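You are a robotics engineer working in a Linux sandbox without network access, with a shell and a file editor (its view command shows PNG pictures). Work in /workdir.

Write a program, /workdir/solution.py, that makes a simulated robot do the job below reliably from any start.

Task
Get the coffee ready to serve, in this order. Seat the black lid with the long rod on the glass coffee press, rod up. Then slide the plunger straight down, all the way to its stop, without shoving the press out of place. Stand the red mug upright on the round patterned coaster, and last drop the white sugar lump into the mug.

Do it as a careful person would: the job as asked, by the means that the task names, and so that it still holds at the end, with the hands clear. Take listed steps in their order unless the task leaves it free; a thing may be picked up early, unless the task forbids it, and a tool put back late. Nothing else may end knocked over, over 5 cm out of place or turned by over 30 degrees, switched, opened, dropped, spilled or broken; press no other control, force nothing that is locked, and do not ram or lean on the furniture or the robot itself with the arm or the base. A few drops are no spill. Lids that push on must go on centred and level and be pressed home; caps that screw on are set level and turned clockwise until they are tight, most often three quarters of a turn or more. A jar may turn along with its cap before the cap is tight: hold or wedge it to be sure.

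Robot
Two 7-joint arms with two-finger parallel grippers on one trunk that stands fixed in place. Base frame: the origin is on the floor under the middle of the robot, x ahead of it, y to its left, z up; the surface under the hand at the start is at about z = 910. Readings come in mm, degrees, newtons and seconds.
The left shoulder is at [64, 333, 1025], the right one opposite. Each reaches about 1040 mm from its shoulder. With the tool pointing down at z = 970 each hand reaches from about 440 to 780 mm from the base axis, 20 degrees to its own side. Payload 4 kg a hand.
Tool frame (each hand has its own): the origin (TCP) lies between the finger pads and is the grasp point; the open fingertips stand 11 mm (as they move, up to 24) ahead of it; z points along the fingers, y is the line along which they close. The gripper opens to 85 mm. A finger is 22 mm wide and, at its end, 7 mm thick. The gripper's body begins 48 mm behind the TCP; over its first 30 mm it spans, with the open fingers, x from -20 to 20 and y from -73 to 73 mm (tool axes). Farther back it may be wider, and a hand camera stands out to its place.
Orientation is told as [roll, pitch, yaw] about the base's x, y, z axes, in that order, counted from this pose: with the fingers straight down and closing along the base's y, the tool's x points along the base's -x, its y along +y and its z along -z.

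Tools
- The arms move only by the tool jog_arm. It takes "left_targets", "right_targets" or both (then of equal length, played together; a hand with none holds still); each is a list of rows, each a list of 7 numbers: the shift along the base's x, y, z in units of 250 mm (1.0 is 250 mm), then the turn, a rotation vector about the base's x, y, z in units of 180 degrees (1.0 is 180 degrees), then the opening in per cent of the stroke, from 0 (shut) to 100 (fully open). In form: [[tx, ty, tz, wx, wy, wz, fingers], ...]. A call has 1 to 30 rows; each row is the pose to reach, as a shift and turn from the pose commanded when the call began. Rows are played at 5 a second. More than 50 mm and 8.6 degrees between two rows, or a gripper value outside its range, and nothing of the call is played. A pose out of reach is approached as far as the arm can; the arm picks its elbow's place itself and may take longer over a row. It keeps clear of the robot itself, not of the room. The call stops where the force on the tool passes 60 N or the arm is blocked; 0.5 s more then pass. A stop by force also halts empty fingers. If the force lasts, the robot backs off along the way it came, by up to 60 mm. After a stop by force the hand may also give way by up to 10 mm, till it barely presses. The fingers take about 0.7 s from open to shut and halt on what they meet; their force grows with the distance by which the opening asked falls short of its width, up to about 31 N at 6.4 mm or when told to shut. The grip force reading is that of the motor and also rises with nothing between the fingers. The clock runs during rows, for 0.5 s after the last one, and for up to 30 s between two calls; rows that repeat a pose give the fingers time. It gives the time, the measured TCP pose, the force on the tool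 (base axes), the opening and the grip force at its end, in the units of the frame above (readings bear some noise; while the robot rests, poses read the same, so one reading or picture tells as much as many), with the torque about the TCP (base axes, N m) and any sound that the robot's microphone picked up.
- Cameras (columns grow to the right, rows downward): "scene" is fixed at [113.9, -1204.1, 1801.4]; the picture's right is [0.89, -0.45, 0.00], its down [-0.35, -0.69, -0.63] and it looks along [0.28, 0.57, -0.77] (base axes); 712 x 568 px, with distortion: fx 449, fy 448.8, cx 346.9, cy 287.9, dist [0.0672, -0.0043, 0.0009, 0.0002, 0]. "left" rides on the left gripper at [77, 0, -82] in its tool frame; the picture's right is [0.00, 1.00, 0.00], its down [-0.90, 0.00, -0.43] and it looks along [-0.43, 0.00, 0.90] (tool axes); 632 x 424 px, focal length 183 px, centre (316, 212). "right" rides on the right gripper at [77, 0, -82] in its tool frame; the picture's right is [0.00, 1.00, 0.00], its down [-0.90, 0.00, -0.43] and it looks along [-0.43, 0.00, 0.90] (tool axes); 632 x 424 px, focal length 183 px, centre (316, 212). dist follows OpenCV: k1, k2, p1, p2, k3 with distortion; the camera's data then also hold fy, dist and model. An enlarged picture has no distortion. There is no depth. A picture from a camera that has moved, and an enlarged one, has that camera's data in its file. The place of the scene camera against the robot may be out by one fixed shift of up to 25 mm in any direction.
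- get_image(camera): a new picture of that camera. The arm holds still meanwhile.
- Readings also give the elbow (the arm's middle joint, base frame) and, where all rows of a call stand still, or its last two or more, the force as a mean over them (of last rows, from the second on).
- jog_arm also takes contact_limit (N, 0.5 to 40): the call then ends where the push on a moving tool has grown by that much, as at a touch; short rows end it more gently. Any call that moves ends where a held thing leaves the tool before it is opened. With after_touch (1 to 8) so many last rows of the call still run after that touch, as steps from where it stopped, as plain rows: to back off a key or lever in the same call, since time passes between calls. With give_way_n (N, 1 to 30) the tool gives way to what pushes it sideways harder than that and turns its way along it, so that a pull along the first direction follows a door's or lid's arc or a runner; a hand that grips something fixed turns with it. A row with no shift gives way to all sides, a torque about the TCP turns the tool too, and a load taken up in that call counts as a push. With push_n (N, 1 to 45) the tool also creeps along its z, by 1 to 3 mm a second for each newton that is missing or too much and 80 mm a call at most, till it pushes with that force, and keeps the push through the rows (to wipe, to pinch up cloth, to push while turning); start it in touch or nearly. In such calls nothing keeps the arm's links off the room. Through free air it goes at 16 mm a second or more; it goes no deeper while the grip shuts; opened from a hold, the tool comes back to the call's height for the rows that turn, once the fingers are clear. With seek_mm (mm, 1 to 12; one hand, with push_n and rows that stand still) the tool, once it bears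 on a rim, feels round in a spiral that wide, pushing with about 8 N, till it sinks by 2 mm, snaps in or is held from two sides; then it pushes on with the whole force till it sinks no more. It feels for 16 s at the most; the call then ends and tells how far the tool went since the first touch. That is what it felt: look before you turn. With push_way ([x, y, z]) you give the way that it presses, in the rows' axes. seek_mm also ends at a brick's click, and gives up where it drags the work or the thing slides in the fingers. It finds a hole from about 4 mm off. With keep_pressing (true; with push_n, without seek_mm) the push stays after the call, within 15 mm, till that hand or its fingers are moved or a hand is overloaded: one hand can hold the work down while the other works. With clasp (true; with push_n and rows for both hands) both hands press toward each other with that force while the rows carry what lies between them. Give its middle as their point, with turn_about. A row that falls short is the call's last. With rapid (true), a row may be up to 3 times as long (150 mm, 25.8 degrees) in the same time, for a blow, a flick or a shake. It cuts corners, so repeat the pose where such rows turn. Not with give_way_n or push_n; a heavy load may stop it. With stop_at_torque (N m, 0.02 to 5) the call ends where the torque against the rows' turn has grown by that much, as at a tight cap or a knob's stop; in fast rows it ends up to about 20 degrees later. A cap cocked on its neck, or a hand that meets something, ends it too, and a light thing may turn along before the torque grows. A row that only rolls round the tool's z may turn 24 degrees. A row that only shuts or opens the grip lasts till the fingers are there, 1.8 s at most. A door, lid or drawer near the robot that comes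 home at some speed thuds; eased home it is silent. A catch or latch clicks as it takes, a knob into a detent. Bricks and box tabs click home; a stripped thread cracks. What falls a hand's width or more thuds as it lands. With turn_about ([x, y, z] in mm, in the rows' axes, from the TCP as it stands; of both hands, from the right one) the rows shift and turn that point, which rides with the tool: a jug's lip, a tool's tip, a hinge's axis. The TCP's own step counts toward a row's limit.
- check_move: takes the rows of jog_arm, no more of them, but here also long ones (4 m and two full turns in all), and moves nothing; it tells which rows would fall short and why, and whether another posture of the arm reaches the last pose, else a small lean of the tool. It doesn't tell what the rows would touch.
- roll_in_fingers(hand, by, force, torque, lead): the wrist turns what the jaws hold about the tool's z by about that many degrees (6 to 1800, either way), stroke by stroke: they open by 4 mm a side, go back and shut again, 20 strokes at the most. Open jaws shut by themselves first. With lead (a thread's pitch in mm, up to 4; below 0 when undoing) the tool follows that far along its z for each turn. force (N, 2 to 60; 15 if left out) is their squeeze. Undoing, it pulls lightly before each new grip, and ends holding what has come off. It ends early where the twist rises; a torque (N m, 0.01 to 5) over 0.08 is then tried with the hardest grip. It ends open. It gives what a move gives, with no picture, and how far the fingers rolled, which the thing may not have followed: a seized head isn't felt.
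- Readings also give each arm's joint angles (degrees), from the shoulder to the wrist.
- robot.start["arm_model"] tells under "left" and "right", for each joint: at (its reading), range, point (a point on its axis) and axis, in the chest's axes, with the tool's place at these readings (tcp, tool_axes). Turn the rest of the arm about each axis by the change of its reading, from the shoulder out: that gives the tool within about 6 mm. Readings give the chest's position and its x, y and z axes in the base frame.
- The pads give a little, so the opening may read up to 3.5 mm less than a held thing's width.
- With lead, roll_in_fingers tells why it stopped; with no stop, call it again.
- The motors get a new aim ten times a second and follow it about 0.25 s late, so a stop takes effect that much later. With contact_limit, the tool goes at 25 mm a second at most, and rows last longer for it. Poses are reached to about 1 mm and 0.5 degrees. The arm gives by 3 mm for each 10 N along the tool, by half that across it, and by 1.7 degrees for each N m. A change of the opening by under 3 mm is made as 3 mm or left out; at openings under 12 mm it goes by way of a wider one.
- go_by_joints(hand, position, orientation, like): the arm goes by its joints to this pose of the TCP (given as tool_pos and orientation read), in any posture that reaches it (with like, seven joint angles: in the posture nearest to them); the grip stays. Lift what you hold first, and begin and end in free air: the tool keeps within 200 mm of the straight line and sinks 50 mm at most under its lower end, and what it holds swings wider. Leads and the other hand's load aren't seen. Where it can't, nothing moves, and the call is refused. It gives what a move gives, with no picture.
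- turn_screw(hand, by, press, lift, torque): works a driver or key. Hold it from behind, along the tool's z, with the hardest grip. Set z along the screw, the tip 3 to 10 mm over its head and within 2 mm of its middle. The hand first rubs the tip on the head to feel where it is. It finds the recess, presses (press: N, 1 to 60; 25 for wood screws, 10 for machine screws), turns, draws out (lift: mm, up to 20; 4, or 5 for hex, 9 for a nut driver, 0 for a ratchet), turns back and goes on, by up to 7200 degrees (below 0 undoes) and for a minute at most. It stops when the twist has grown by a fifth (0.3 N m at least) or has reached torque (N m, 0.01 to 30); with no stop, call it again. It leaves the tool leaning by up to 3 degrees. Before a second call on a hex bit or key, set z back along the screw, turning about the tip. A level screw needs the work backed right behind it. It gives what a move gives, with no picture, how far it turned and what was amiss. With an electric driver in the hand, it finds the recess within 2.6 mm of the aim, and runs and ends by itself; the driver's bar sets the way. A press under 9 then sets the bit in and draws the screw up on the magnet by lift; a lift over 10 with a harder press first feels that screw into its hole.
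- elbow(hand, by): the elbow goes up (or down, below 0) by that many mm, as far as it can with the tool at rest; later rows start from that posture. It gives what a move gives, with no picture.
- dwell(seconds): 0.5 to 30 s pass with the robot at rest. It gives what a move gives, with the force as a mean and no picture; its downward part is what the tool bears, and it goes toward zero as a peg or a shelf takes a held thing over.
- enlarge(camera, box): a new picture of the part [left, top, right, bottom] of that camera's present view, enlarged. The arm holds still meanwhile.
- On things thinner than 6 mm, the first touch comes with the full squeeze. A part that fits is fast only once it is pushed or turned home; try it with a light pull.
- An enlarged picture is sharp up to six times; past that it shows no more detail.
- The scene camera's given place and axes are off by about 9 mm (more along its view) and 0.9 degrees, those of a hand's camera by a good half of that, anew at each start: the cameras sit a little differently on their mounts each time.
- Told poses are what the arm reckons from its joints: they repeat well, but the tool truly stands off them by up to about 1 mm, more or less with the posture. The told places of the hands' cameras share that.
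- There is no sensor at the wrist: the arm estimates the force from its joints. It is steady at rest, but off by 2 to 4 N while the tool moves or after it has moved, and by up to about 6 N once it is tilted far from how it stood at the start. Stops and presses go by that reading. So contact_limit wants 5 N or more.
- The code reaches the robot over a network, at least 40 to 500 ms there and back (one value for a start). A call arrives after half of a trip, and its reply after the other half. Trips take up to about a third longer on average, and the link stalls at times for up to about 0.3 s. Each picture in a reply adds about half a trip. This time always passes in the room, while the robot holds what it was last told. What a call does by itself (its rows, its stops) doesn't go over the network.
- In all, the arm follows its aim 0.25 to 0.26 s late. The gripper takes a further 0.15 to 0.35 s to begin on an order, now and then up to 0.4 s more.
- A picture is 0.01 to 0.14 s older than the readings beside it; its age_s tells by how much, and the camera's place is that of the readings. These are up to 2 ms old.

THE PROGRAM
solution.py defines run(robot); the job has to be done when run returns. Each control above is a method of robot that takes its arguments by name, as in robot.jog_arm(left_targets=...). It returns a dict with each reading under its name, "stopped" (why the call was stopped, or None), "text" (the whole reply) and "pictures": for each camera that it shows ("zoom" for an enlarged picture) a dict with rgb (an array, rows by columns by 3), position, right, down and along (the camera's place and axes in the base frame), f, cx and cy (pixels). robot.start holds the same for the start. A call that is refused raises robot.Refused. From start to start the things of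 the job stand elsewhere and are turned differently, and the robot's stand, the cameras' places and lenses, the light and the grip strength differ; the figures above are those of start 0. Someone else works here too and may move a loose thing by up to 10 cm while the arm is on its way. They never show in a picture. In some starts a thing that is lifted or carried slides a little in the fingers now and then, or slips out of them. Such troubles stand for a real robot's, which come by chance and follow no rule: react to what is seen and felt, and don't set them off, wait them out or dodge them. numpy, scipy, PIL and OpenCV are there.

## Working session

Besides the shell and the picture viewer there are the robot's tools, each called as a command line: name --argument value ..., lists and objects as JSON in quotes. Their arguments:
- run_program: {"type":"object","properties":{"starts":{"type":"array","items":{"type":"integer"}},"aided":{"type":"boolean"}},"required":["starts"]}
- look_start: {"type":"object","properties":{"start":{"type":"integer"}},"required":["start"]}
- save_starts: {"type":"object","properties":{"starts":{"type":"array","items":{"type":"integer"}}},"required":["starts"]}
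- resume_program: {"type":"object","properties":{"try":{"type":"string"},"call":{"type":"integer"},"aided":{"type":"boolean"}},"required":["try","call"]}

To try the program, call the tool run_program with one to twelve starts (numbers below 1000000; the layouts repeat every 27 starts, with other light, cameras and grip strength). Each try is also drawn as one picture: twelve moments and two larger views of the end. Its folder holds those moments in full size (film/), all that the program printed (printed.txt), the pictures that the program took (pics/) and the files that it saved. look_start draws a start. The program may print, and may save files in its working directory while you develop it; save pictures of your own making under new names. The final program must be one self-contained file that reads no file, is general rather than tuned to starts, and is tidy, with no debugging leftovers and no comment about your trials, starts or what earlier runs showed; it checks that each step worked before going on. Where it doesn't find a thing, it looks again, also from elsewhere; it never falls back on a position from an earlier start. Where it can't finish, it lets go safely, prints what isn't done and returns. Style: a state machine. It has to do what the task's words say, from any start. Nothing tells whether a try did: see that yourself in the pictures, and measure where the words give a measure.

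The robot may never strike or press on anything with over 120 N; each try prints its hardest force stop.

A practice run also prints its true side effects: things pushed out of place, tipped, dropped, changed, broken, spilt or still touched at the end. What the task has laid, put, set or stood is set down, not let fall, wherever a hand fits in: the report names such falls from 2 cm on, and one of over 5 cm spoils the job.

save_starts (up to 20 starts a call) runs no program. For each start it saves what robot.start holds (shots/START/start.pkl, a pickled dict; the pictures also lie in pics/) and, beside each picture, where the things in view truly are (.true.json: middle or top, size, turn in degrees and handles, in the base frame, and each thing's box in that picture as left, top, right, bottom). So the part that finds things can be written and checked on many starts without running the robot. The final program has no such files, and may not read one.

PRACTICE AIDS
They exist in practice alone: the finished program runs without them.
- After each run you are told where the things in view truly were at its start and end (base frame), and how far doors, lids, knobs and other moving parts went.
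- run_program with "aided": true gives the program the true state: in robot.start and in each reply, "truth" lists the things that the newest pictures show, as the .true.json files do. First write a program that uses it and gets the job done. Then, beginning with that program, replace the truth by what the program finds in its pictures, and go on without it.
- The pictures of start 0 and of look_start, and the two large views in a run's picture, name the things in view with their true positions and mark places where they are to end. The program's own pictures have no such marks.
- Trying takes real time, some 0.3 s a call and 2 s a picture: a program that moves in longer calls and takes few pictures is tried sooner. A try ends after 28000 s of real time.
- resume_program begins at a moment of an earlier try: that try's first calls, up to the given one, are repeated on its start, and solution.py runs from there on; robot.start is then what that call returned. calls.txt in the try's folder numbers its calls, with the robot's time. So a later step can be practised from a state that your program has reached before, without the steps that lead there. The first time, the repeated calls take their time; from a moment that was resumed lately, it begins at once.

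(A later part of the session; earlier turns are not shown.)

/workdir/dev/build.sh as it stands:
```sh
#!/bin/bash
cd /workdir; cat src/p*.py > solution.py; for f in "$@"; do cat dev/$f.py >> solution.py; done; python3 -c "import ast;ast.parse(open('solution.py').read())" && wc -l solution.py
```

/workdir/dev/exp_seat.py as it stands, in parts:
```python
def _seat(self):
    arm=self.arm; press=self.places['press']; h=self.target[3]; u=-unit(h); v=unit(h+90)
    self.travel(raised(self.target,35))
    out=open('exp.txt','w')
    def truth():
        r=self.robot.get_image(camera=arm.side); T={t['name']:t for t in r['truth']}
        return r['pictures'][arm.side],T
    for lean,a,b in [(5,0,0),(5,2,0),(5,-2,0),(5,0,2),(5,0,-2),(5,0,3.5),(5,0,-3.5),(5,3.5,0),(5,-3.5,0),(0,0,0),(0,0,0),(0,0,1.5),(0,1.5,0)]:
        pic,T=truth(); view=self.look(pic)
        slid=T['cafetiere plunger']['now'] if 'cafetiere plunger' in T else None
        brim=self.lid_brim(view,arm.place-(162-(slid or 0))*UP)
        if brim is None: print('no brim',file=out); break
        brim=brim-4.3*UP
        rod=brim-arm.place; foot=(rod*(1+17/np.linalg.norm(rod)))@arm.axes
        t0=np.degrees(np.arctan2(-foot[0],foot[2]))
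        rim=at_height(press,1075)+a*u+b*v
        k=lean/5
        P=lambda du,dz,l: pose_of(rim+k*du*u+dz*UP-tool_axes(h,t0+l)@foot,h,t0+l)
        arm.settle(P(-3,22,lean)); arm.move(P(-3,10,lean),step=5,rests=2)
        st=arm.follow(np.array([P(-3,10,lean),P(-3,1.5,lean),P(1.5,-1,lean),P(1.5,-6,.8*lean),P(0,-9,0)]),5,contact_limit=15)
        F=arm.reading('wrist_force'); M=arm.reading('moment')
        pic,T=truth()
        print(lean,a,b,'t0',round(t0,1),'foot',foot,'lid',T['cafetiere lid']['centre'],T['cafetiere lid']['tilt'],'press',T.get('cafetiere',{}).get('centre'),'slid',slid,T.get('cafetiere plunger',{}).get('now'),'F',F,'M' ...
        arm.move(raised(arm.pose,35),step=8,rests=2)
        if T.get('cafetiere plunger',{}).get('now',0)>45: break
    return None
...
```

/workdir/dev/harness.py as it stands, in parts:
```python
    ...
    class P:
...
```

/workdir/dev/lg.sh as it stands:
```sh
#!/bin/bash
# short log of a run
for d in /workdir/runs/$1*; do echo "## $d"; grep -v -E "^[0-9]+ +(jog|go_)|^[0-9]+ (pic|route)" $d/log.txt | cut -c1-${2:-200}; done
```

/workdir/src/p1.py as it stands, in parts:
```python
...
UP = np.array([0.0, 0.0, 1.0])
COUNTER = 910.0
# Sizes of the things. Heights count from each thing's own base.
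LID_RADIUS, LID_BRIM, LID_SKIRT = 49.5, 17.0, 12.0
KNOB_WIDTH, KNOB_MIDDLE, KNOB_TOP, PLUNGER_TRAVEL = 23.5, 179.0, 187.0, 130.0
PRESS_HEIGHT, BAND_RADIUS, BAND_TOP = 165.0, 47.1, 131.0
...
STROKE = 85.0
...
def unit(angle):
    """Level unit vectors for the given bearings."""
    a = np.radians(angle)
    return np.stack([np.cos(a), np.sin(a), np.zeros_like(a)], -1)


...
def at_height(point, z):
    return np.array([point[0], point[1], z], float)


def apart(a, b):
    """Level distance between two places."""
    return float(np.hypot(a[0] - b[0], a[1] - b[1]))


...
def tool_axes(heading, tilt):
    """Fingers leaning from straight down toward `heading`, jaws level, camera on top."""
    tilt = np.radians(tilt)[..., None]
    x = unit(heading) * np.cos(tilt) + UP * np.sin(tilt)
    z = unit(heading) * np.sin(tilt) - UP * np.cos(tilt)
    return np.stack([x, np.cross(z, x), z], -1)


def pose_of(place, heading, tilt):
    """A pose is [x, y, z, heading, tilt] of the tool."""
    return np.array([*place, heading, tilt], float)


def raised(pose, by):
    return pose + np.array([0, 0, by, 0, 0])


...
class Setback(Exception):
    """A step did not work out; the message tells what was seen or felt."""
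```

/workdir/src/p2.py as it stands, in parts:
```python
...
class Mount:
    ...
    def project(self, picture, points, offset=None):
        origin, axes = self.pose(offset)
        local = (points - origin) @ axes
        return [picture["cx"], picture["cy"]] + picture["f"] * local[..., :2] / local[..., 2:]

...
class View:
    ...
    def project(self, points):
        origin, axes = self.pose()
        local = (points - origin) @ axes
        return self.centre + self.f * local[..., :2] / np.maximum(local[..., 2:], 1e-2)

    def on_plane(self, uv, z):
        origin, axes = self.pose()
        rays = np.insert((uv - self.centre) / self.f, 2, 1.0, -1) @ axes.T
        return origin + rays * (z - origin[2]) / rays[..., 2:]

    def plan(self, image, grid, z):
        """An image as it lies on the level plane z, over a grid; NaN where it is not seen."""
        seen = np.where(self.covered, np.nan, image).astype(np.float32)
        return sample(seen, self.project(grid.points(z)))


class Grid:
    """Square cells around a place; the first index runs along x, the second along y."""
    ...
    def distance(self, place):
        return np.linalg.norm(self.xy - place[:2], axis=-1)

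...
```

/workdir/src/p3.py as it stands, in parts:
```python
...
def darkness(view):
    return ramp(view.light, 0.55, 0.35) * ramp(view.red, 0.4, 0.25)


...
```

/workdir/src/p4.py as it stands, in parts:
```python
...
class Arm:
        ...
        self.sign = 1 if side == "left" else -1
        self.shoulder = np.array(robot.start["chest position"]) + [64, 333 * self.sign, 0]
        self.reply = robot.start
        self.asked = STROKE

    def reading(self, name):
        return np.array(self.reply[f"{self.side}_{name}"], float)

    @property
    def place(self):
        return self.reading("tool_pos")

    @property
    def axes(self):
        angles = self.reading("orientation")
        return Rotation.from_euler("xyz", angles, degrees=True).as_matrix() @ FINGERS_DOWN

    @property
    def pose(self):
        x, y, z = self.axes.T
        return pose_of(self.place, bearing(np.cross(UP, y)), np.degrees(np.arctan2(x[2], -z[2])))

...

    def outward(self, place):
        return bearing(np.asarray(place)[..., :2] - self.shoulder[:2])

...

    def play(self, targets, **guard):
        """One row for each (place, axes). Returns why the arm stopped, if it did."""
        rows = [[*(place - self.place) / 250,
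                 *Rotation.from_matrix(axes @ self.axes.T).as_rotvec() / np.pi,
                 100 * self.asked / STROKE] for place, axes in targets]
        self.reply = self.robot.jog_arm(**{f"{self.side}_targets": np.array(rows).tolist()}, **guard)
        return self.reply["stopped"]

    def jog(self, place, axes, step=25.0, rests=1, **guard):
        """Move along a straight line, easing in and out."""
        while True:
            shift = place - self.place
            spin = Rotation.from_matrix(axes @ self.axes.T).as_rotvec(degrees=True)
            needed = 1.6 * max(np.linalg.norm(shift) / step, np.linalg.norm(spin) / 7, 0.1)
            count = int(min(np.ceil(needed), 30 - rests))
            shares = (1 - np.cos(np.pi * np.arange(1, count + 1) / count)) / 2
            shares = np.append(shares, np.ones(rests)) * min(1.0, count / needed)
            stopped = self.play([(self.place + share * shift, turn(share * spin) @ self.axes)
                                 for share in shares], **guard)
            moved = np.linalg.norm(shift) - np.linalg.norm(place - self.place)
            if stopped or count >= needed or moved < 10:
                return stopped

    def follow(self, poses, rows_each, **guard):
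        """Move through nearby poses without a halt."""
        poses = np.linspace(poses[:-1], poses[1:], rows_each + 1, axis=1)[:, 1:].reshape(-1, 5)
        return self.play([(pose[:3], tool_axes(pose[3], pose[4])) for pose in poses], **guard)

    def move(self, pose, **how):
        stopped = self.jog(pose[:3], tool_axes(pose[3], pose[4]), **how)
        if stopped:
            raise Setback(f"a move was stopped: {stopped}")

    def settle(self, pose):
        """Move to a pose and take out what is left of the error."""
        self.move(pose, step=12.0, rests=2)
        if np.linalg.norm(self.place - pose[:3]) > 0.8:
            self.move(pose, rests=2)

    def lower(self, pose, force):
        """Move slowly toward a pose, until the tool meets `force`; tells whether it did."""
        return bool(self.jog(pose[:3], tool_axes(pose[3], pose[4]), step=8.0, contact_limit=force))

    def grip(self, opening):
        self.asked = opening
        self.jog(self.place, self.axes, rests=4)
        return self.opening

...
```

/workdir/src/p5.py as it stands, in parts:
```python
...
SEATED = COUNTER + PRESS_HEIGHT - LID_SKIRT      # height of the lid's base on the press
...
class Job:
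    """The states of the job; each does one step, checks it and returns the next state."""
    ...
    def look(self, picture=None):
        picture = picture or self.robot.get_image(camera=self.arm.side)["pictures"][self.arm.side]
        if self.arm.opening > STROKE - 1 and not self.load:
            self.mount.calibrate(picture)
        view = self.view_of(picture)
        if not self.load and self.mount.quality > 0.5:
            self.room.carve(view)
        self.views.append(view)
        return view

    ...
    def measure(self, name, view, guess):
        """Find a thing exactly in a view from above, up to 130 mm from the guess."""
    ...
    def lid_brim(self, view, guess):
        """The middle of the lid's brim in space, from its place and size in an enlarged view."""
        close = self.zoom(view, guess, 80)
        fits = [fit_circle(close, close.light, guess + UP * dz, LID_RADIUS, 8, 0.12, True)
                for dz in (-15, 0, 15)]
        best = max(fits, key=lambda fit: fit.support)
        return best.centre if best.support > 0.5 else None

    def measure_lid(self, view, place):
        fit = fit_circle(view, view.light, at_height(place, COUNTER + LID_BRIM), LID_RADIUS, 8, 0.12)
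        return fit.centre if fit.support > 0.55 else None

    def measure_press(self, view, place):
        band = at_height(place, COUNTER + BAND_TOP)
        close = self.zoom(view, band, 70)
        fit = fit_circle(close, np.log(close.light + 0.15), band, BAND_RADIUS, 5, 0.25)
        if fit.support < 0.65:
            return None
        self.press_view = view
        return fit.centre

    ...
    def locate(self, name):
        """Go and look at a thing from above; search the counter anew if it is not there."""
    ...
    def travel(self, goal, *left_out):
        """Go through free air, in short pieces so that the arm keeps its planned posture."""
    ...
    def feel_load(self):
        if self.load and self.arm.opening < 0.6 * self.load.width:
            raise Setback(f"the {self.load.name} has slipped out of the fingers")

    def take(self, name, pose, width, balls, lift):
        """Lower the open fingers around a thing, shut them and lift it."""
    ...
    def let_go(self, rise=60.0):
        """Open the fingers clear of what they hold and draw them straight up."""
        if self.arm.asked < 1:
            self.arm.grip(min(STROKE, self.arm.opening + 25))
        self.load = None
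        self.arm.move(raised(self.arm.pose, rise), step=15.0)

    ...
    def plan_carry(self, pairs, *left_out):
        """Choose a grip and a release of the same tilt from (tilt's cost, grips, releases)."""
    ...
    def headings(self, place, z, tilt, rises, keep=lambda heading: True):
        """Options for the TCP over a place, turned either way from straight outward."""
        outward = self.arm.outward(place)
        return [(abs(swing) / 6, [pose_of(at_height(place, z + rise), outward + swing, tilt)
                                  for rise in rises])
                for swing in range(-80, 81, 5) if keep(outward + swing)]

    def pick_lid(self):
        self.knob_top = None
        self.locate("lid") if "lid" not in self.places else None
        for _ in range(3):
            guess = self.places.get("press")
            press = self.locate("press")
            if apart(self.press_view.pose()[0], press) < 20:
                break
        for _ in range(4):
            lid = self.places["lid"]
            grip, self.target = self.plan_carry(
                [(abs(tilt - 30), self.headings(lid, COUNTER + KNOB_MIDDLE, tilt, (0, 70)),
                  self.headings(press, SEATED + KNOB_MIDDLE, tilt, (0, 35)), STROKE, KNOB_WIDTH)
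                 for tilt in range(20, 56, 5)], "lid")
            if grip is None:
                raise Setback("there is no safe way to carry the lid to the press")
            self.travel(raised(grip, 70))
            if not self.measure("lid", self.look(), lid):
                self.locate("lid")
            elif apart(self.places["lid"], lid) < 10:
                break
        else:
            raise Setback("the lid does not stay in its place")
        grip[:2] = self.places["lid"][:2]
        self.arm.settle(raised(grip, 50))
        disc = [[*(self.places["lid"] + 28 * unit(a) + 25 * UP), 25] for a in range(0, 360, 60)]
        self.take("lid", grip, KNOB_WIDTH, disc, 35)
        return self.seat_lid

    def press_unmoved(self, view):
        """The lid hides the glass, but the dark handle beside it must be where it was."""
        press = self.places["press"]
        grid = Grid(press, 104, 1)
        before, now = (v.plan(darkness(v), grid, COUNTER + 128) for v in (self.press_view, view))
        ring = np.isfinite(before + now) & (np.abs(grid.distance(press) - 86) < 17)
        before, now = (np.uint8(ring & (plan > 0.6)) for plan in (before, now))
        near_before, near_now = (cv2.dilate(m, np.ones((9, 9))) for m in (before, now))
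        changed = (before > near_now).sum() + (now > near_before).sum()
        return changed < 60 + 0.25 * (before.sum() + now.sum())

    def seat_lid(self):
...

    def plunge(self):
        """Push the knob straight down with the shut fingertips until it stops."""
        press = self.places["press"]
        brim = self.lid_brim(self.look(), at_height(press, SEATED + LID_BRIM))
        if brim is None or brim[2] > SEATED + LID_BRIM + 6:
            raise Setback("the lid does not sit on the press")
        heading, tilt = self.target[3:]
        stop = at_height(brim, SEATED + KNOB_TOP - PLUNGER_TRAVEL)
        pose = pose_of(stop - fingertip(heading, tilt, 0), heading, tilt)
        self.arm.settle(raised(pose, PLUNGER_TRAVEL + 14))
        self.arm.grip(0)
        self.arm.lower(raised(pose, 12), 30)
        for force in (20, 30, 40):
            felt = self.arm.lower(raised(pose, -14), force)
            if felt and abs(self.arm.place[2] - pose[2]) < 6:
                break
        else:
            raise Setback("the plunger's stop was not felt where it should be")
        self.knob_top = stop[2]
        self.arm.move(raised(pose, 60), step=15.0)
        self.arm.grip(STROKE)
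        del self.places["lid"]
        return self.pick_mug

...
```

```bash
cd /workdir && cat runs/010*/exp.txt; dev/lg.sh 010 | grep -v brim
```

```text
5 0 0 t0 40.3 foot [-118.5   -0.   139.9] lid [516.0, -292.0, 1085.0] 1 press [527.0, -271.0, 992.0] slid 0.5 0.5 F [-3.5 -0.5 -0.8] M [ 0.1 -0.1  0.1] None
5 2 0 t0 40.1 foot [-118.    -0.1  140.3] lid [515.0, -292.0, 1086.0] 1 press [527.0, -271.0, 992.0] slid 0.4 0.4 F [-1.7 -0.2 -1.8] M [ 0.2 -0.1 -0. ] None
5 -2 0 t0 39.0 foot [-115.4    0.   142.6] lid [516.0, -291.0, 1086.0] 0 press [527.0, -271.0, 992.0] slid 0.4 0.4 F [-2.5  0.  -1.3] M [ 0.  -0.1  0. ] None
5 0 2 t0 39.1 foot [-115.7    0.1  142.3] lid [516.0, -290.0, 1095.0] 2 press [527.0, -271.0, 993.0] slid 0.4 6.2 F [-1.7 -1.5  5.7] M [ 0.2 -0.1  0.1] None
5 0 -2 t0 38.3 foot [-110.1   -0.9  139.6] lid [516.0, -294.0, 1095.0] 1 press [527.0, -271.0, 993.0] slid 6.2 10.8 F [-3.2  0.5  6.5] M [0.1 0.1 0.1] None
5 0 3.5 t0 38.5 foot [-107.7   -1.   135.5] lid [516.0, -289.0, 1095.0] 2 press [527.0, -271.0, 993.0] slid 10.8 15.8 F [-2.  -2.2  5.8] M [0.1 0.  0.1] None
5 0 -3.5 t0 37.6 foot [-102.8   -1.6  133.2] lid [518.0, -295.0, 1095.0] 1 press [527.0, -271.0, 993.0] slid 15.9 20.9 F [-3.1  1.6  6.1] M [ 0.  -0.1 -0. ] None
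5 3.5 0 t0 37.4 foot [-99.   -1.  129.7] lid [515.0, -292.0, 1086.0] 2 press [527.0, -271.0, 992.0] slid 20.9 20.9 F [-2.5  0.  -1.3] M [ 0.2 -0.2 -0. ] None
5 -3.5 0 t0 35.8 foot [-95.2  -0.8 132.2] lid [522.0, -290.0, 1094.0] 3 press [532.0, -267.0, 993.0] slid 20.9 30.6 F [-4.6  0.   6.5] M [ 0.  -0.2  0. ] None
0 0 0 t0 33.9 foot [-85.    0.8 126.5] lid [516.0, -292.0, 1096.0] 1 press [531.0, -267.0, 993.0] slid 30.6 38.1 F [0.2 0.6 6.1] M [-0.1 -0.1  0.1] None
0 0 0 t0 33.7 foot [-80.7   0.6 121.2] lid [515.0, -292.0, 1096.0] 1 press [531.0, -267.0, 993.0] slid 38.1 43.4 F [ 0.  -0.3  6.1] M [ 0.  -0.   0.2] None
0 0 1.5 t0 33.2 foot [-76.9   0.6 117.5] lid [514.0, -291.0, 1095.0] 1 press [531.0, -267.0, 993.0] slid 43.5 48.8 F [0.7 1.1 7.5] M [0.1 0.1 0.1] None
5 0 0 t0 30.0 foot [-89.7  -1.  155.7] lid [392.0, 466.0, 1087.0] 0 press [371.0, 477.0, 992.0] slid 0.5 0.4 F [ 1.2  0.6 -2.6] M [-0.   0.1  0.1] None
5 2 0 t0 29.9 foot [-89.5  -1.  155.7] lid [393.0, 465.0, 1087.0] 1 press [371.0, 477.0, 992.0] slid 0.4 0.4 F [ 0.6 -0.2 -2.6] M [ 0.1 -0.   0.2] None
5 -2 0 t0 28.7 foot [-86.2  -1.1 157.3] lid [394.0, 465.0, 1095.0] 1 press [371.0, 477.0, 993.0] slid 0.4 6.6 F [-0.9  0.5  4.2] M [-0.2  0.1  0.1] None
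5 0 2 t0 29.3 foot [-84.8  -0.3 151.2] lid [390.0, 466.0, 1095.0] 1 press [371.0, 477.0, 992.0] slid 6.6 13.0 F [1.9 1.  5.4] M [-0.3 -0.1  0.1] None
5 0 -2 t0 28.9 foot [-80.7  -0.8 146.1] lid [394.0, 465.0, 1095.0] 1 press [371.0, 477.0, 993.0] slid 13.1 19.5 F [-0.1 -0.8  4.6] M [-0.1  0.2  0.1] None
5 0 3.5 t0 28.8 foot [-77.3  -1.  140.6] lid [388.0, 466.0, 1095.0] 1 press [371.0, 477.0, 992.0] slid 19.5 26.0 F [ 1.6 -0.2  3.3] M [0.2 0.  0.1] None
5 0 -3.5 t0 28.3 foot [-72.8  -2.3 135.2] lid [396.0, 466.0, 1096.0] 1 press [371.0, 477.0, 992.0] slid 26.0 33.0 F [0.2 0.1 4.5] M [-0.1 -0.   0.1] None
5 3.5 0 t0 27.8 foot [-68.4  -1.7 129.9] lid [393.0, 459.0, 1095.0] 1 press [371.0, 477.0, 993.0] slid 33.0 38.9 F [-0.7 -0.9  3.8] M [0.1 0.1 0. ] None
5 -3.5 0 t0 28.0 foot [-66.2  -1.2 124.5] lid [393.0, 466.0, 1087.0] 1 press [371.0, 477.0, 992.0] slid 39.0 38.9 F [ 0.5  0.1 -1.8] M [-0.1  0.1  0.1] None
0 0 0 t0 29.1 foot [-68.6  -1.1 123.3] lid [393.0, 464.0, 1087.0] 0 press [371.0, 477.0, 992.0] slid 38.9 38.9 F [ 1.6  0.1 -0.9] M [0.  0.2 0.2] None
0 0 0 t0 29.1 foot [-68.6  -1.1 123.4] lid [392.0, 464.0, 1087.0] 0 press [371.0, 477.0, 992.0] slid 38.9 38.8 F [ 1.1 -0.3 -0.7] M [0.1 0.1 0.1] None
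0 0 1.5 t0 29.1 foot [-68.6  -1.1 123.4] lid [391.0, 465.0, 1087.0] 1 press [371.0, 477.0, 992.0] slid 38.8 38.8 F [ 1.8  0.2 -2.1] M [0.  0.2 0.2] None
0 1.5 0 t0 29.0 foot [-68.5  -1.  123.5] lid [392.0, 463.0, 1095.0] 0 press [371.0, 477.0, 993.0] slid 38.8 43.7 F [1.9 2.1 5.1] M [-0.   0.2  0.1] None
## /workdir/runs/010_start0
0 == get_ready
43 leads {'lid': [([361.0, -643.0], 1), ([508.0, -297.0], 377)], 'press': [([514.0, -296.0], 4)], 'mug': [([456.0, -888.0], 2)], 'coaster': [([326.0, -995.0], 1)], 'sugar': [([306.0, -746.0], 2), ([63
43 == pick_lid
55 measure lid True [ 360.5 -643.7  910. ] err [ 0.5 -0.7]
65 measure press True [ 513. -292.  910.] err [-1.7  0.2]
69 measure press True [ 515.5 -291.9  910. ] err [0.7 0.3]
79 measure lid True [ 360.2 -643.4  910. ] err [ 0.2 -0.4]
91 == seat_lid
241 cpu 12.541179929
## /workdir/runs/010_start3
0 == get_ready
41 leads {'lid': [([617.0, 369.0], 1), ([399.0, 466.0], 239)], 'press': [([395.0, 464.0], 3)], 'mug': [([764.0, 292.0], 1)], 'coaster': [([967.0, 344.0], 10)], 'sugar': [([686.0, 451.0], 1), ([418.0, 
41 == pick_lid
50 measure lid True [617.8 368.2 910. ] err [0.8 0.2]
62 measure press True [392.4 463.7 910. ] err [ 0.2 -1.1]
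69 measure press True [392.7 465.8 910. ] err [0.5 1. ]
77 measure lid True [618.1 368.  910. ] err [1.1 0. ]
91 == seat_lid
266 cpu 12.865243833
```

```bash
cd /workdir && python3 - <<'E'
s=open('dev/exp_seat.py').read()
i=s.index('    for lean,a,b in'); j=s.index('\n',i)
s=s[:i]+"    for lean,a,b in [(10,0,0),(10,0,2),(10,0,-2),(10,2,0),(10,-2,0),(10,0,3.5),(10,0,-3.5),(10,2,2),(10,-2,-2),(10,-2,2),(10,3.5,0),(10,0,5),(10,-3.5,0)]:"+s[j:]
i=s.index('        k=lean/5'); j=s.index('        F=arm')
s=s[:i]+'''        P=lambda du,dz,l: pose_of(rim+du*u+dz*UP-tool_axes(h,t0+l)@foot,h,t0+l)
        arm.settle(P(-10,25,lean)); arm.move(P(-10,14,lean),step=5,rests=2)
        st=arm.follow(np.array([P(-10,14,lean),P(-10,2,lean),P(-3,1.2,lean),P(2.5,.5,lean),P(2.5,-6,4),P(0,-9,0)]),5,contact_limit=15)
'''+s[j:]
open('dev/exp_seat.py','w').write(s)
E
dev/build.sh exp_seat harness
```

```text
1303 solution.py
```

run_program --starts '[0,3]' --aided true

```text
start 0: the program ran to its end; ended at 168 s after 97 calls; force stops 0; side effects: cafetiere plunger is still touched; picture: runs/011_start0/film.png
truly, at the start (base frame, mm): cafetiere lid middle [360.0, -643.0, 930.0], turned -15.0 degrees; cafetiere middle [527.0, -271.0, 992.0], turned 60.0 degrees; cafetiere plunger middle [360.0, -643.0, 1002.0], slid to 0.5 (shut 0.0, open 130.0); mug middle [466.0, -874.0, 955.0], turned 55.0 degrees; coaster middle [325.0, -995.0, 913.0], turned -62.0 degrees; sugar lump middle [306.0, -744.0, 916.0], turned 172.0 degrees; pepper mill head middle [638.0, -242.0, 1144.0], turned to 0.0 degrees (shut 0.0, open 360.0); spice jar middle [600.0, -193.0, 952.0], turned -90.0 degrees; pepper mill middle [638.0, -242.0, 1012.0], turned -90.0 degrees; radio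 volume knob middle [736.0, -201.0, 1206.0], turned to 0.0 degrees (shut 0.0, open 140.0); radio tuning knob middle [736.0, -263.0, 1206.0], turned to 0.0 degrees (shut 0.0, open 180.0); vinegar bottle middle [600.0, -502.0, 1042.0], turned -90.0 degrees; oil bottle middle [600.0, -427.0, 1005.0], turned -90.0 degrees
truly, at the end (base frame, mm): cafetiere lid middle [527.0, -285.0, 1127.0], turned 54.0 degrees; cafetiere middle [527.0, -271.0, 992.0], turned 60.0 degrees; cafetiere plunger middle [521.0, -290.0, 1195.0], slid to 3.6 (shut 0.0, open 130.0); mug middle [466.0, -874.0, 955.0], turned 55.0 degrees; coaster middle [325.0, -995.0, 913.0], turned -62.0 degrees; sugar lump middle [306.0, -744.0, 916.0], turned 172.0 degrees; pepper mill head middle [638.0, -242.0, 1144.0], turned to 0.0 degrees (shut 0.0, open 360.0); radio tuning knob middle [736.0, -263.0, 1206.0], turned to 0.0 degrees (shut 0.0, open 180.0); radio volume knob middle [736.0, -201.0, 1206.0], turned to 0.0 degrees (shut 0.0, open 140.0); radio middle [780.0, -232.0, 1235.0], turned -90.0 degrees; pepper mill middle [638.0, -242.0, 1012.0], turned -90.0 degrees; recipe tin lid middle [785.0, -257.0, 1098.0], turned -90.0 degrees; spice jar middle [630.0, -362.0, 975.0], turned -90.0 degrees; oil bottle middle [600.0, -427.0, 1005.0], turned -90.0 degrees; vinegar bottle middle [600.0, -502.0, 1042.0], turned -90.0 degrees; spice jar middle [600.0, -193.0, 952.0], turned -90.0 degrees
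truly, parts that move: cafetiere plunger slides from 0 (shut) to 130 (open) mm: 0.5 at the start, 0.4 to 3.6 on the way, 3.6 at the end; pepper mill head turns from 0 (shut) to 360 (open) degrees: 0 at the start, 0 to 0 on the way, 0 at the end; radio volume knob turns from 0 (shut) to 140 (open) degrees: 0 at the start, 0 to 0 on the way, 0 at the end; radio tuning knob turns from 0 (shut) to 180 (open) degrees: 0 at the start, 0 to 0 on the way, 0 at the end; pan drawer slides from 0 (shut) to 400 (open) mm: 0 at the start, 0 to 0 on the way, 0 at the end; narrow drawer slides from 0 (shut) to 400 (open) mm: 0 at the start, 0 to 0 on the way, 0 at the end; radio socket switch turns from 0 (shut) to 50 (open) degrees: 50 at the start, 50 to 50 on the way, 50 at the end
Done

start 3: the program ran to its end; ended at 291 s after 156 calls; force stops 0; side effects: cafetiere plunger is still touched; picture: runs/011_start3/film.png
truly, at the start (base frame, mm): cafetiere lid middle [617.0, 368.0, 930.0], turned 168.0 degrees; cafetiere middle [371.0, 477.0, 992.0], turned 150.0 degrees; cafetiere plunger middle [617.0, 368.0, 1002.0], slid to 0.5 (shut 0.0, open 130.0); mug middle [763.0, 273.0, 955.0], turned -94.0 degrees; coaster middle [957.0, 343.0, 913.0], turned 130.0 degrees; sugar lump middle [685.0, 451.0, 916.0], turned 179.0 degrees; pepper mill head middle [342.0, 588.0, 1144.0], turned to 0.0 degrees (shut 0.0, open 360.0); pepper mill middle [342.0, 588.0, 1012.0], turned 0.0 degrees; radio tuning knob middle [363.0, 686.0, 1206.0], turned to 0.0 degrees (shut 0.0, open 180.0); radio volume knob middle [301.0, 686.0, 1206.0], turned to 0.0 degrees (shut 0.0, open 140.0); spice jar middle [293.0, 550.0, 952.0], turned 0.0 degrees; spice jar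 middle [462.0, 580.0, 975.0], turned 0.0 degrees; oil bottle middle [527.0, 550.0, 1005.0], turned 0.0 degrees; radio middle [332.0, 730.0, 1235.0], turned 0.0 degrees; vinegar bottle middle [602.0, 550.0, 1042.0], turned 0.0 degrees; recipe tin lid middle [357.0, 735.0, 1098.0], turned 0.0 degrees
truly, at the end (base frame, mm): cafetiere lid middle [388.0, 521.0, 1129.0], turned -104.0 degrees; cafetiere middle [371.0, 477.0, 992.0], turned 151.0 degrees; cafetiere plunger middle [387.0, 502.0, 1174.0], slid to 23.8 (shut 0.0, open 130.0); mug middle [763.0, 273.0, 955.0], turned -94.0 degrees; coaster middle [957.0, 343.0, 913.0], turned 130.0 degrees; sugar lump middle [685.0, 451.0, 916.0], turned 179.0 degrees; pepper mill head middle [333.0, 593.0, 1145.0], turned to 0.0 degrees (shut 0.0, open 360.0); radio tuning knob middle [363.0, 686.0, 1206.0], turned to 0.0 degrees (shut 0.0, open 180.0); radio volume knob middle [301.0, 686.0, 1206.0], turned to 0.0 degrees (shut 0.0, open 140.0); radio middle [332.0, 730.0, 1235.0], turned 0.0 degrees; pepper mill middle [338.0, 590.0, 1013.0], turned 0.0 degrees; recipe tin lid middle [357.0, 735.0, 1098.0], turned 0.0 degrees; spice jar middle [462.0, 580.0, 975.0], turned 0.0 degrees; oil bottle middle [527.0, 550.0, 1005.0], turned 0.0 degrees; spice jar middle [292.0, 550.0, 952.0], turned 0.0 degrees; vinegar bottle middle [602.0, 550.0, 1042.0], turned 0.0 degrees
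truly, parts that move: cafetiere plunger slides from 0 (shut) to 130 (open) mm: 0.5 at the start, 0.2 to 23.8 on the way, 23.8 at the end; pepper mill head turns from 0 (shut) to 360 (open) degrees: 0 at the start, 0 to 0 on the way, 0 at the end; radio tuning knob turns from 0 (shut) to 180 (open) degrees: 0 at the start, 0 to 0 on the way, 0 at the end; radio volume knob turns from 0 (shut) to 140 (open) degrees: 0 at the start, 0 to 0 on the way, 0 at the end; pan drawer slides from 0 (shut) to 400 (open) mm: 0 at the start, 0 to 0 on the way, 0 at the end; narrow drawer slides from 0 (shut) to 400 (open) mm: 0 at the start, 0 to 0 on the way, 0 at the end; radio socket switch turns from 0 (shut) to 50 (open) degrees: 50 at the start, 50 to 50 on the way, 50 at the end
Done
```

```bash
cd /workdir && cat runs/011*/exp.txt | sed 's/\.0//g'
```

```text
10 0 0 t0 39.6 foot [-113.7   -0.5  137.2] lid [516, -291, 1086] 0 press [527, -271, 992] slid 0.5 0.4 F [-4.2 -0.6 -0.4] M [-0.  -0.2 -0. ] None
10 0 2 t0 39.7 foot [-114.    -0.5  137.1] lid [520, -286, 1095] 3 press [528, -270, 993] slid 0.4 3.1 F [-3.1 -2.3  6.9] M [ 0.2 -0.2  0.2] None
10 0 -2 t0 37.1 foot [-106.    -1.1  140.2] lid [516, -293, 1086] 1 press [527, -271, 992] slid 3.1 3.1 F [-2.6 -0.7 -0.7] M [ 0.  -0.1  0. ] None
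10 2 0 t0 36.6 foot [-104.8   -2.6  140.9] lid [516, -292, 1085] 1 press [527, -271, 992] slid 3.1 3 F [-1.6 -0.4 -0.5] M [0.  0.1 0.2] None
10 -2 0 t0 36.4 foot [-100.8   -2.2  136.5] lid [531, -283, 1095] 8 press [530, -270, 993] slid 3 3.6 F [-3.2 -2.1  5.3] M [0.1 0.1 0.2] stopped in row 25 (r
no brim
10 0 0 t0 30 foot [-90.1  -0.5 155.8] lid [392, 466, 1087] 1 press [371, 477, 992] slid 0.5 0.4 F [ 2.  -0.1 -1.8] M [0.1 0.1 0.2] None
10 0 2 t0 29.4 foot [-88.3  -0.6 156.7] lid [391, 466, 1087] 0 press [371, 477, 992] slid 0.4 0.4 F [ 0.6 -0.2 -1.8] M [ 0.  -0.1 -0. ] None
10 0 -2 t0 28.8 foot [-86.6  -0.3 157.7] lid [393, 465, 1087] 1 press [371, 477, 992] slid 0.3 0.3 F [ 0.7 -0.1 -0.7] M [-0.2  0.1 -0. ] None
10 2 0 t0 28.9 foot [-87.   -1.2 157.8] lid [393, 465, 1087] 1 press [371, 477, 992] slid 0.3 0.3 F [-0.1  1.1 -1.7] M [-0.1 -0.   0.1] None
10 -2 0 t0 28.3 foot [-85.5  -1.4 158.6] lid [393, 465, 1086] 1 press [371, 477, 992] slid 0.3 0.2 F [-0.9  0.1 -3.1] M [ 0.2 -0.4 -0.1] None
10 0 3.5 t0 28.9 foot [-87.3  -1.6 158.1] lid [390, 467, 1095] 1 press [371, 477, 992] slid 0.2 6.6 F [1.5 0.1 3.8] M [-0.1  0.1  0. ] None
10 0 -3.5 t0 28 foot [-81.8  -1.9 153.8] lid [407, 485, 1097] 10 press [377, 485, 998] slid 6.6 8.2 F [ 0.6 -3.  11.8] M [ 0.1 -0.   0.2] None
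10 2 2 t0 24.4 foot [-70.8   4.  156.1] lid [391, 466, 1095] 3 press [371, 477, 992] slid 8.2 14.3 F [ 0.5 -2.   2.5] M [0.1 0.1 0.1] None
10 -2 -2 t0 22.5 foot [-63.3   4.6 152.8] lid [397, 483, 1103] 15 press [373, 483, 996] slid 14.3 14.3 F [ 0.5 -1.6  2.6] M [0. 0. 0.] stopped in row 21 (l
10 -2 2 t0 17.2 foot [-49.    4.3 158.1] lid [392, 466, 1088] 2 press [371, 477, 992] slid 14.3 14.3 F [ 0.5 -1.  -2.3] M [0.1 0.1 0.1] None
10 3.5 0 t0 17.6 foot [-49.8   6.  157.3] lid [392, 468, 1092] 4 press [371, 478, 993] slid 14.3 16.2 F [ 2.3 -1.6  3.5] M [0.1 0.2 0.1] None
10 0 5 t0 16.3 foot [-45.8   6.  156.8] lid [387, 466, 1097] 2 press [371, 477, 992] slid 16.2 23.8 F [0.6 0.9 4.5] M [-0.1 -0.1 -0.1] None
10 -3.5 0 t0 16 foot [-42.8   5.9 149.4] lid [386, 545, 1109] 36 press [368, 515, 999] slid 23.8 23.8 F [ 1.4 -0.5 -0.8] M [ 0.1  0.2 -0. ] None
```

```bash
cd /workdir
python3 - <<'E'
def sub(f,a,b):
    s=open(f).read(); assert s.count(a)==1,(f,a,s.count(a)); open(f,'w').write(s.replace(a,b))
def between(f,a,b,new):
    s=open(f).read(); i=s.index(a); j=s.index(b,i); open(f,'w').write(s[:i]+new+s[j:])
sub('src/p1.py','49.5, 17.0, 12.0','50.0, 15.0, 12.0')
between('src/p4.py','    def play(','    def move(','''    def jog(self, place, axes, step=25.0, rests=1, **guard):
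        """Move along a straight line, easing in and out. Returns why it stopped, if it did."""
        while True:
            shift = place - self.place
            spin = Rotation.from_matrix(axes @ self.axes.T).as_rotvec(degrees=True)
            needed = 1.6 * max(np.linalg.norm(shift) / step, np.linalg.norm(spin) / 7, 0.1)
            count = int(min(np.ceil(needed), 30 - rests))
            shares = (1 - np.cos(np.pi * np.arange(1, count + 1) / count)) / 2
            shares = np.append(shares, np.ones(rests)) * min(1.0, count / needed)
            rows = [[*(share * shift / 250), *(share * spin / 180), 100 * self.asked / STROKE]
                    for share in shares]
            self.reply = self.robot.jog_arm(**{f"{self.side}_targets": np.array(rows).tolist()},
                                            **guard)
            moved = np.linalg.norm(shift) - np.linalg.norm(place - self.place)
            if self.reply["stopped"] or count >= needed or moved < 10:
                return self.reply["stopped"]

''')
sub('src/p5.py','if self.arm.opening > STROKE - 1 and not self.load:','if len(self.views) < 6:')
between('src/p5.py','    def measure_lid','    def measure_press','''    def measure_lid(self, view, place):
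        return self.lid_brim(view, at_height(place, COUNTER + LID_BRIM))

''')
between('src/p5.py','    def pick_lid','    def plunge','''    def pick_lid(self):
        """Measure the press from the very pose that will seat the lid, then take the knob."""
        self.knob_top = None
        for name in ("lid", "press"):
            self.locate(name)
        for _ in range(4):
            lid, press = self.places["lid"], self.places["press"]
            grip, self.target = self.plan_carry(
                [(abs(tilt - 30), self.headings(lid, COUNTER + KNOB_MIDDLE, tilt, (0, 70)),
                  self.headings(press, SEATED + KNOB_MIDDLE, tilt, (0, 35)), STROKE, KNOB_WIDTH)
                 for tilt in range(20, 56, 5)], "lid")
            if grip is None:
                raise Setback("there is no safe way to carry the lid to the press")
            if self.still_there("press", self.target) and self.still_there("lid", raised(grip, 70)):
                break
        else:
            raise Setback("the lid and the press do not stay in their places")
        grip[:2] = self.places["lid"][:2]
        self.arm.settle(raised(grip, 50))
        disc = [[*(self.places["lid"] + 28 * unit(a) + 25 * UP), 25] for a in range(0, 360, 60)]
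        self.take("lid", grip, KNOB_WIDTH, disc, 35)
        return self.seat_lid

    def still_there(self, name, pose):
        """Measure a thing anew from a pose over it; tells whether it has kept its place."""
        before = self.places[name]
        self.travel(pose)
        if self.measure(name, self.look(), before):
            return apart(self.places[name], before) < 10
        self.locate(name)
        return False

    def press_unmoved(self, view, brim):
        """The lid hides the glass, but the dark handle beside it must be where it was."""
        press, z, camera = self.places["press"], COUNTER + BAND_TOP, view.pose()[0]
        grid = Grid(press, 104, 1)
        before, now = (v.plan(darkness(v), grid, z) for v in (self.press_view, view))
        shade = LID_RADIUS * (camera[2] - z) / (camera[2] - brim[2]) + 5
        ring = np.isfinite(before + now) & (grid.distance(press) < 104)
        ring &= grid.distance(view.on_plane(view.project(brim), z)) > shade
        before, now = (np.uint8(ring & (plan > 0.6)) for plan in (before, now))
        near_before, near_now = (cv2.dilate(m, np.ones((9, 9))) for m in (before, now))
        changed = (before > near_now).sum() + (now > near_before).sum()
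        return changed < 60 + 0.25 * (before.sum() + now.sum())

    def try_seat(self, brim, opening):
        """Lower the hanging lid, upright, into an opening; False if it catches on the rim.

        It comes down in stages because each stage takes out the error of the one before.
        """
        rod = (brim - self.arm.place) @ self.arm.axes
        foot = rod * (1 + LID_BRIM / np.linalg.norm(rod))
        heading, tilt = self.target[3], np.degrees(np.arctan2(-foot[0], foot[2]))
        on_rim = pose_of(opening - tool_axes(heading, tilt) @ foot, heading, tilt)
        for height in (15, 9, 4):
            self.arm.move(raised(on_rim, height), step=5.0, rests=3)
        free = self.arm.force[2]
        self.arm.move(raised(on_rim, -5), step=3.0, rests=3, contact_limit=20)
        if self.arm.force[2] > free + 2.5:
            return False
        self.arm.lower(raised(on_rim, -LID_SKIRT - 3), 12)
        return True

    def seat_lid(self):
        rim = at_height(self.places["press"], COUNTER + PRESS_HEIGHT)
        seat = at_height(rim, SEATED + LID_BRIM)
        self.travel(raised(self.target, 35))
        for nudge in ([0, 0, 0], *(1.8 * unit(np.array([0, 180, 120, 300, 240, 60])))):
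            view = self.look()
            brim = self.lid_brim(view, self.arm.place - (KNOB_MIDDLE - LID_BRIM) * UP)
            if brim is None:
                raise Setback("the lid is not seen hanging from the fingers")
            if not self.press_unmoved(view, brim):
                raise Setback("the press no longer stands where it was measured")
            if self.try_seat(brim, rim + nudge):
                brim = self.lid_brim(self.look(), seat)
                if brim is not None and brim[2] < seat[2] + 6 and apart(brim, seat) < 5:
                    self.knob_top = SEATED + KNOB_TOP
                    self.let_go(35)
                    return self.plunge
            self.arm.move(raised(self.arm.pose, 30), step=8.0, rests=2)
            self.feel_load()
        raise Setback("the lid does not go into the glass")

''')
sub('src/p4.py','''    def outward(self''','''    @property
    def force(self):
        return self.reading("wrist_force")

    def outward(self''')
E
cat > dev/exp_seat.py <<'E'

def _seat(self):
    arm=self.arm; rim=at_height(self.places['press'],1075); h=self.target[3]; u=unit(h); v=unit(h+90)
    self.travel(raised(self.target,35))
    out=open('exp.txt','w')
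    print(arm.reply['text'],list(arm.reply),file=out)
    def truth():
        r=self.robot.get_image(camera=arm.side); T={t['name']:t for t in r['truth']}
        return r['pictures'][arm.side],T
    for a,b in [(0,0),(0,0),(.8,0),(-.8,0),(0,.8),(0,-.8),(1.5,0),(-1.5,0),(0,1.5),(0,-1.5),(0,0)]:
        pic,T=truth(); view=self.look(pic)
        slid=T['cafetiere plunger']['now'] if 'cafetiere plunger' in T else None
        brim=self.lid_brim(view,arm.place-164*UP)
        if brim is None: print('no brim',file=out); break
        L=np.linalg.norm(brim-arm.place); un=self.press_unmoved(view,brim)
        low=arm.lower; arm.lower=lambda *a: None
        ok=self.try_seat(brim,rim+a*u+b*v); arm.lower=low
        F=arm.force
        pic,T=truth()
        print(a,b,ok,un,'L+s',round(L+slid,1),'lid',T['cafetiere lid']['centre'],T['cafetiere lid']['tilt'],'press',T.get('cafetiere',{}).get('centre'),'slid',T.get('cafetiere plunger',{}).get('now'),'F',F,file=out,flush=True)
        arm.move(raised(arm.pose,30),step=8,rests=2)
    return None
Job.seat_lid=_seat
E
dev/build.sh exp_seat harness
```

```text
1310 solution.py
```

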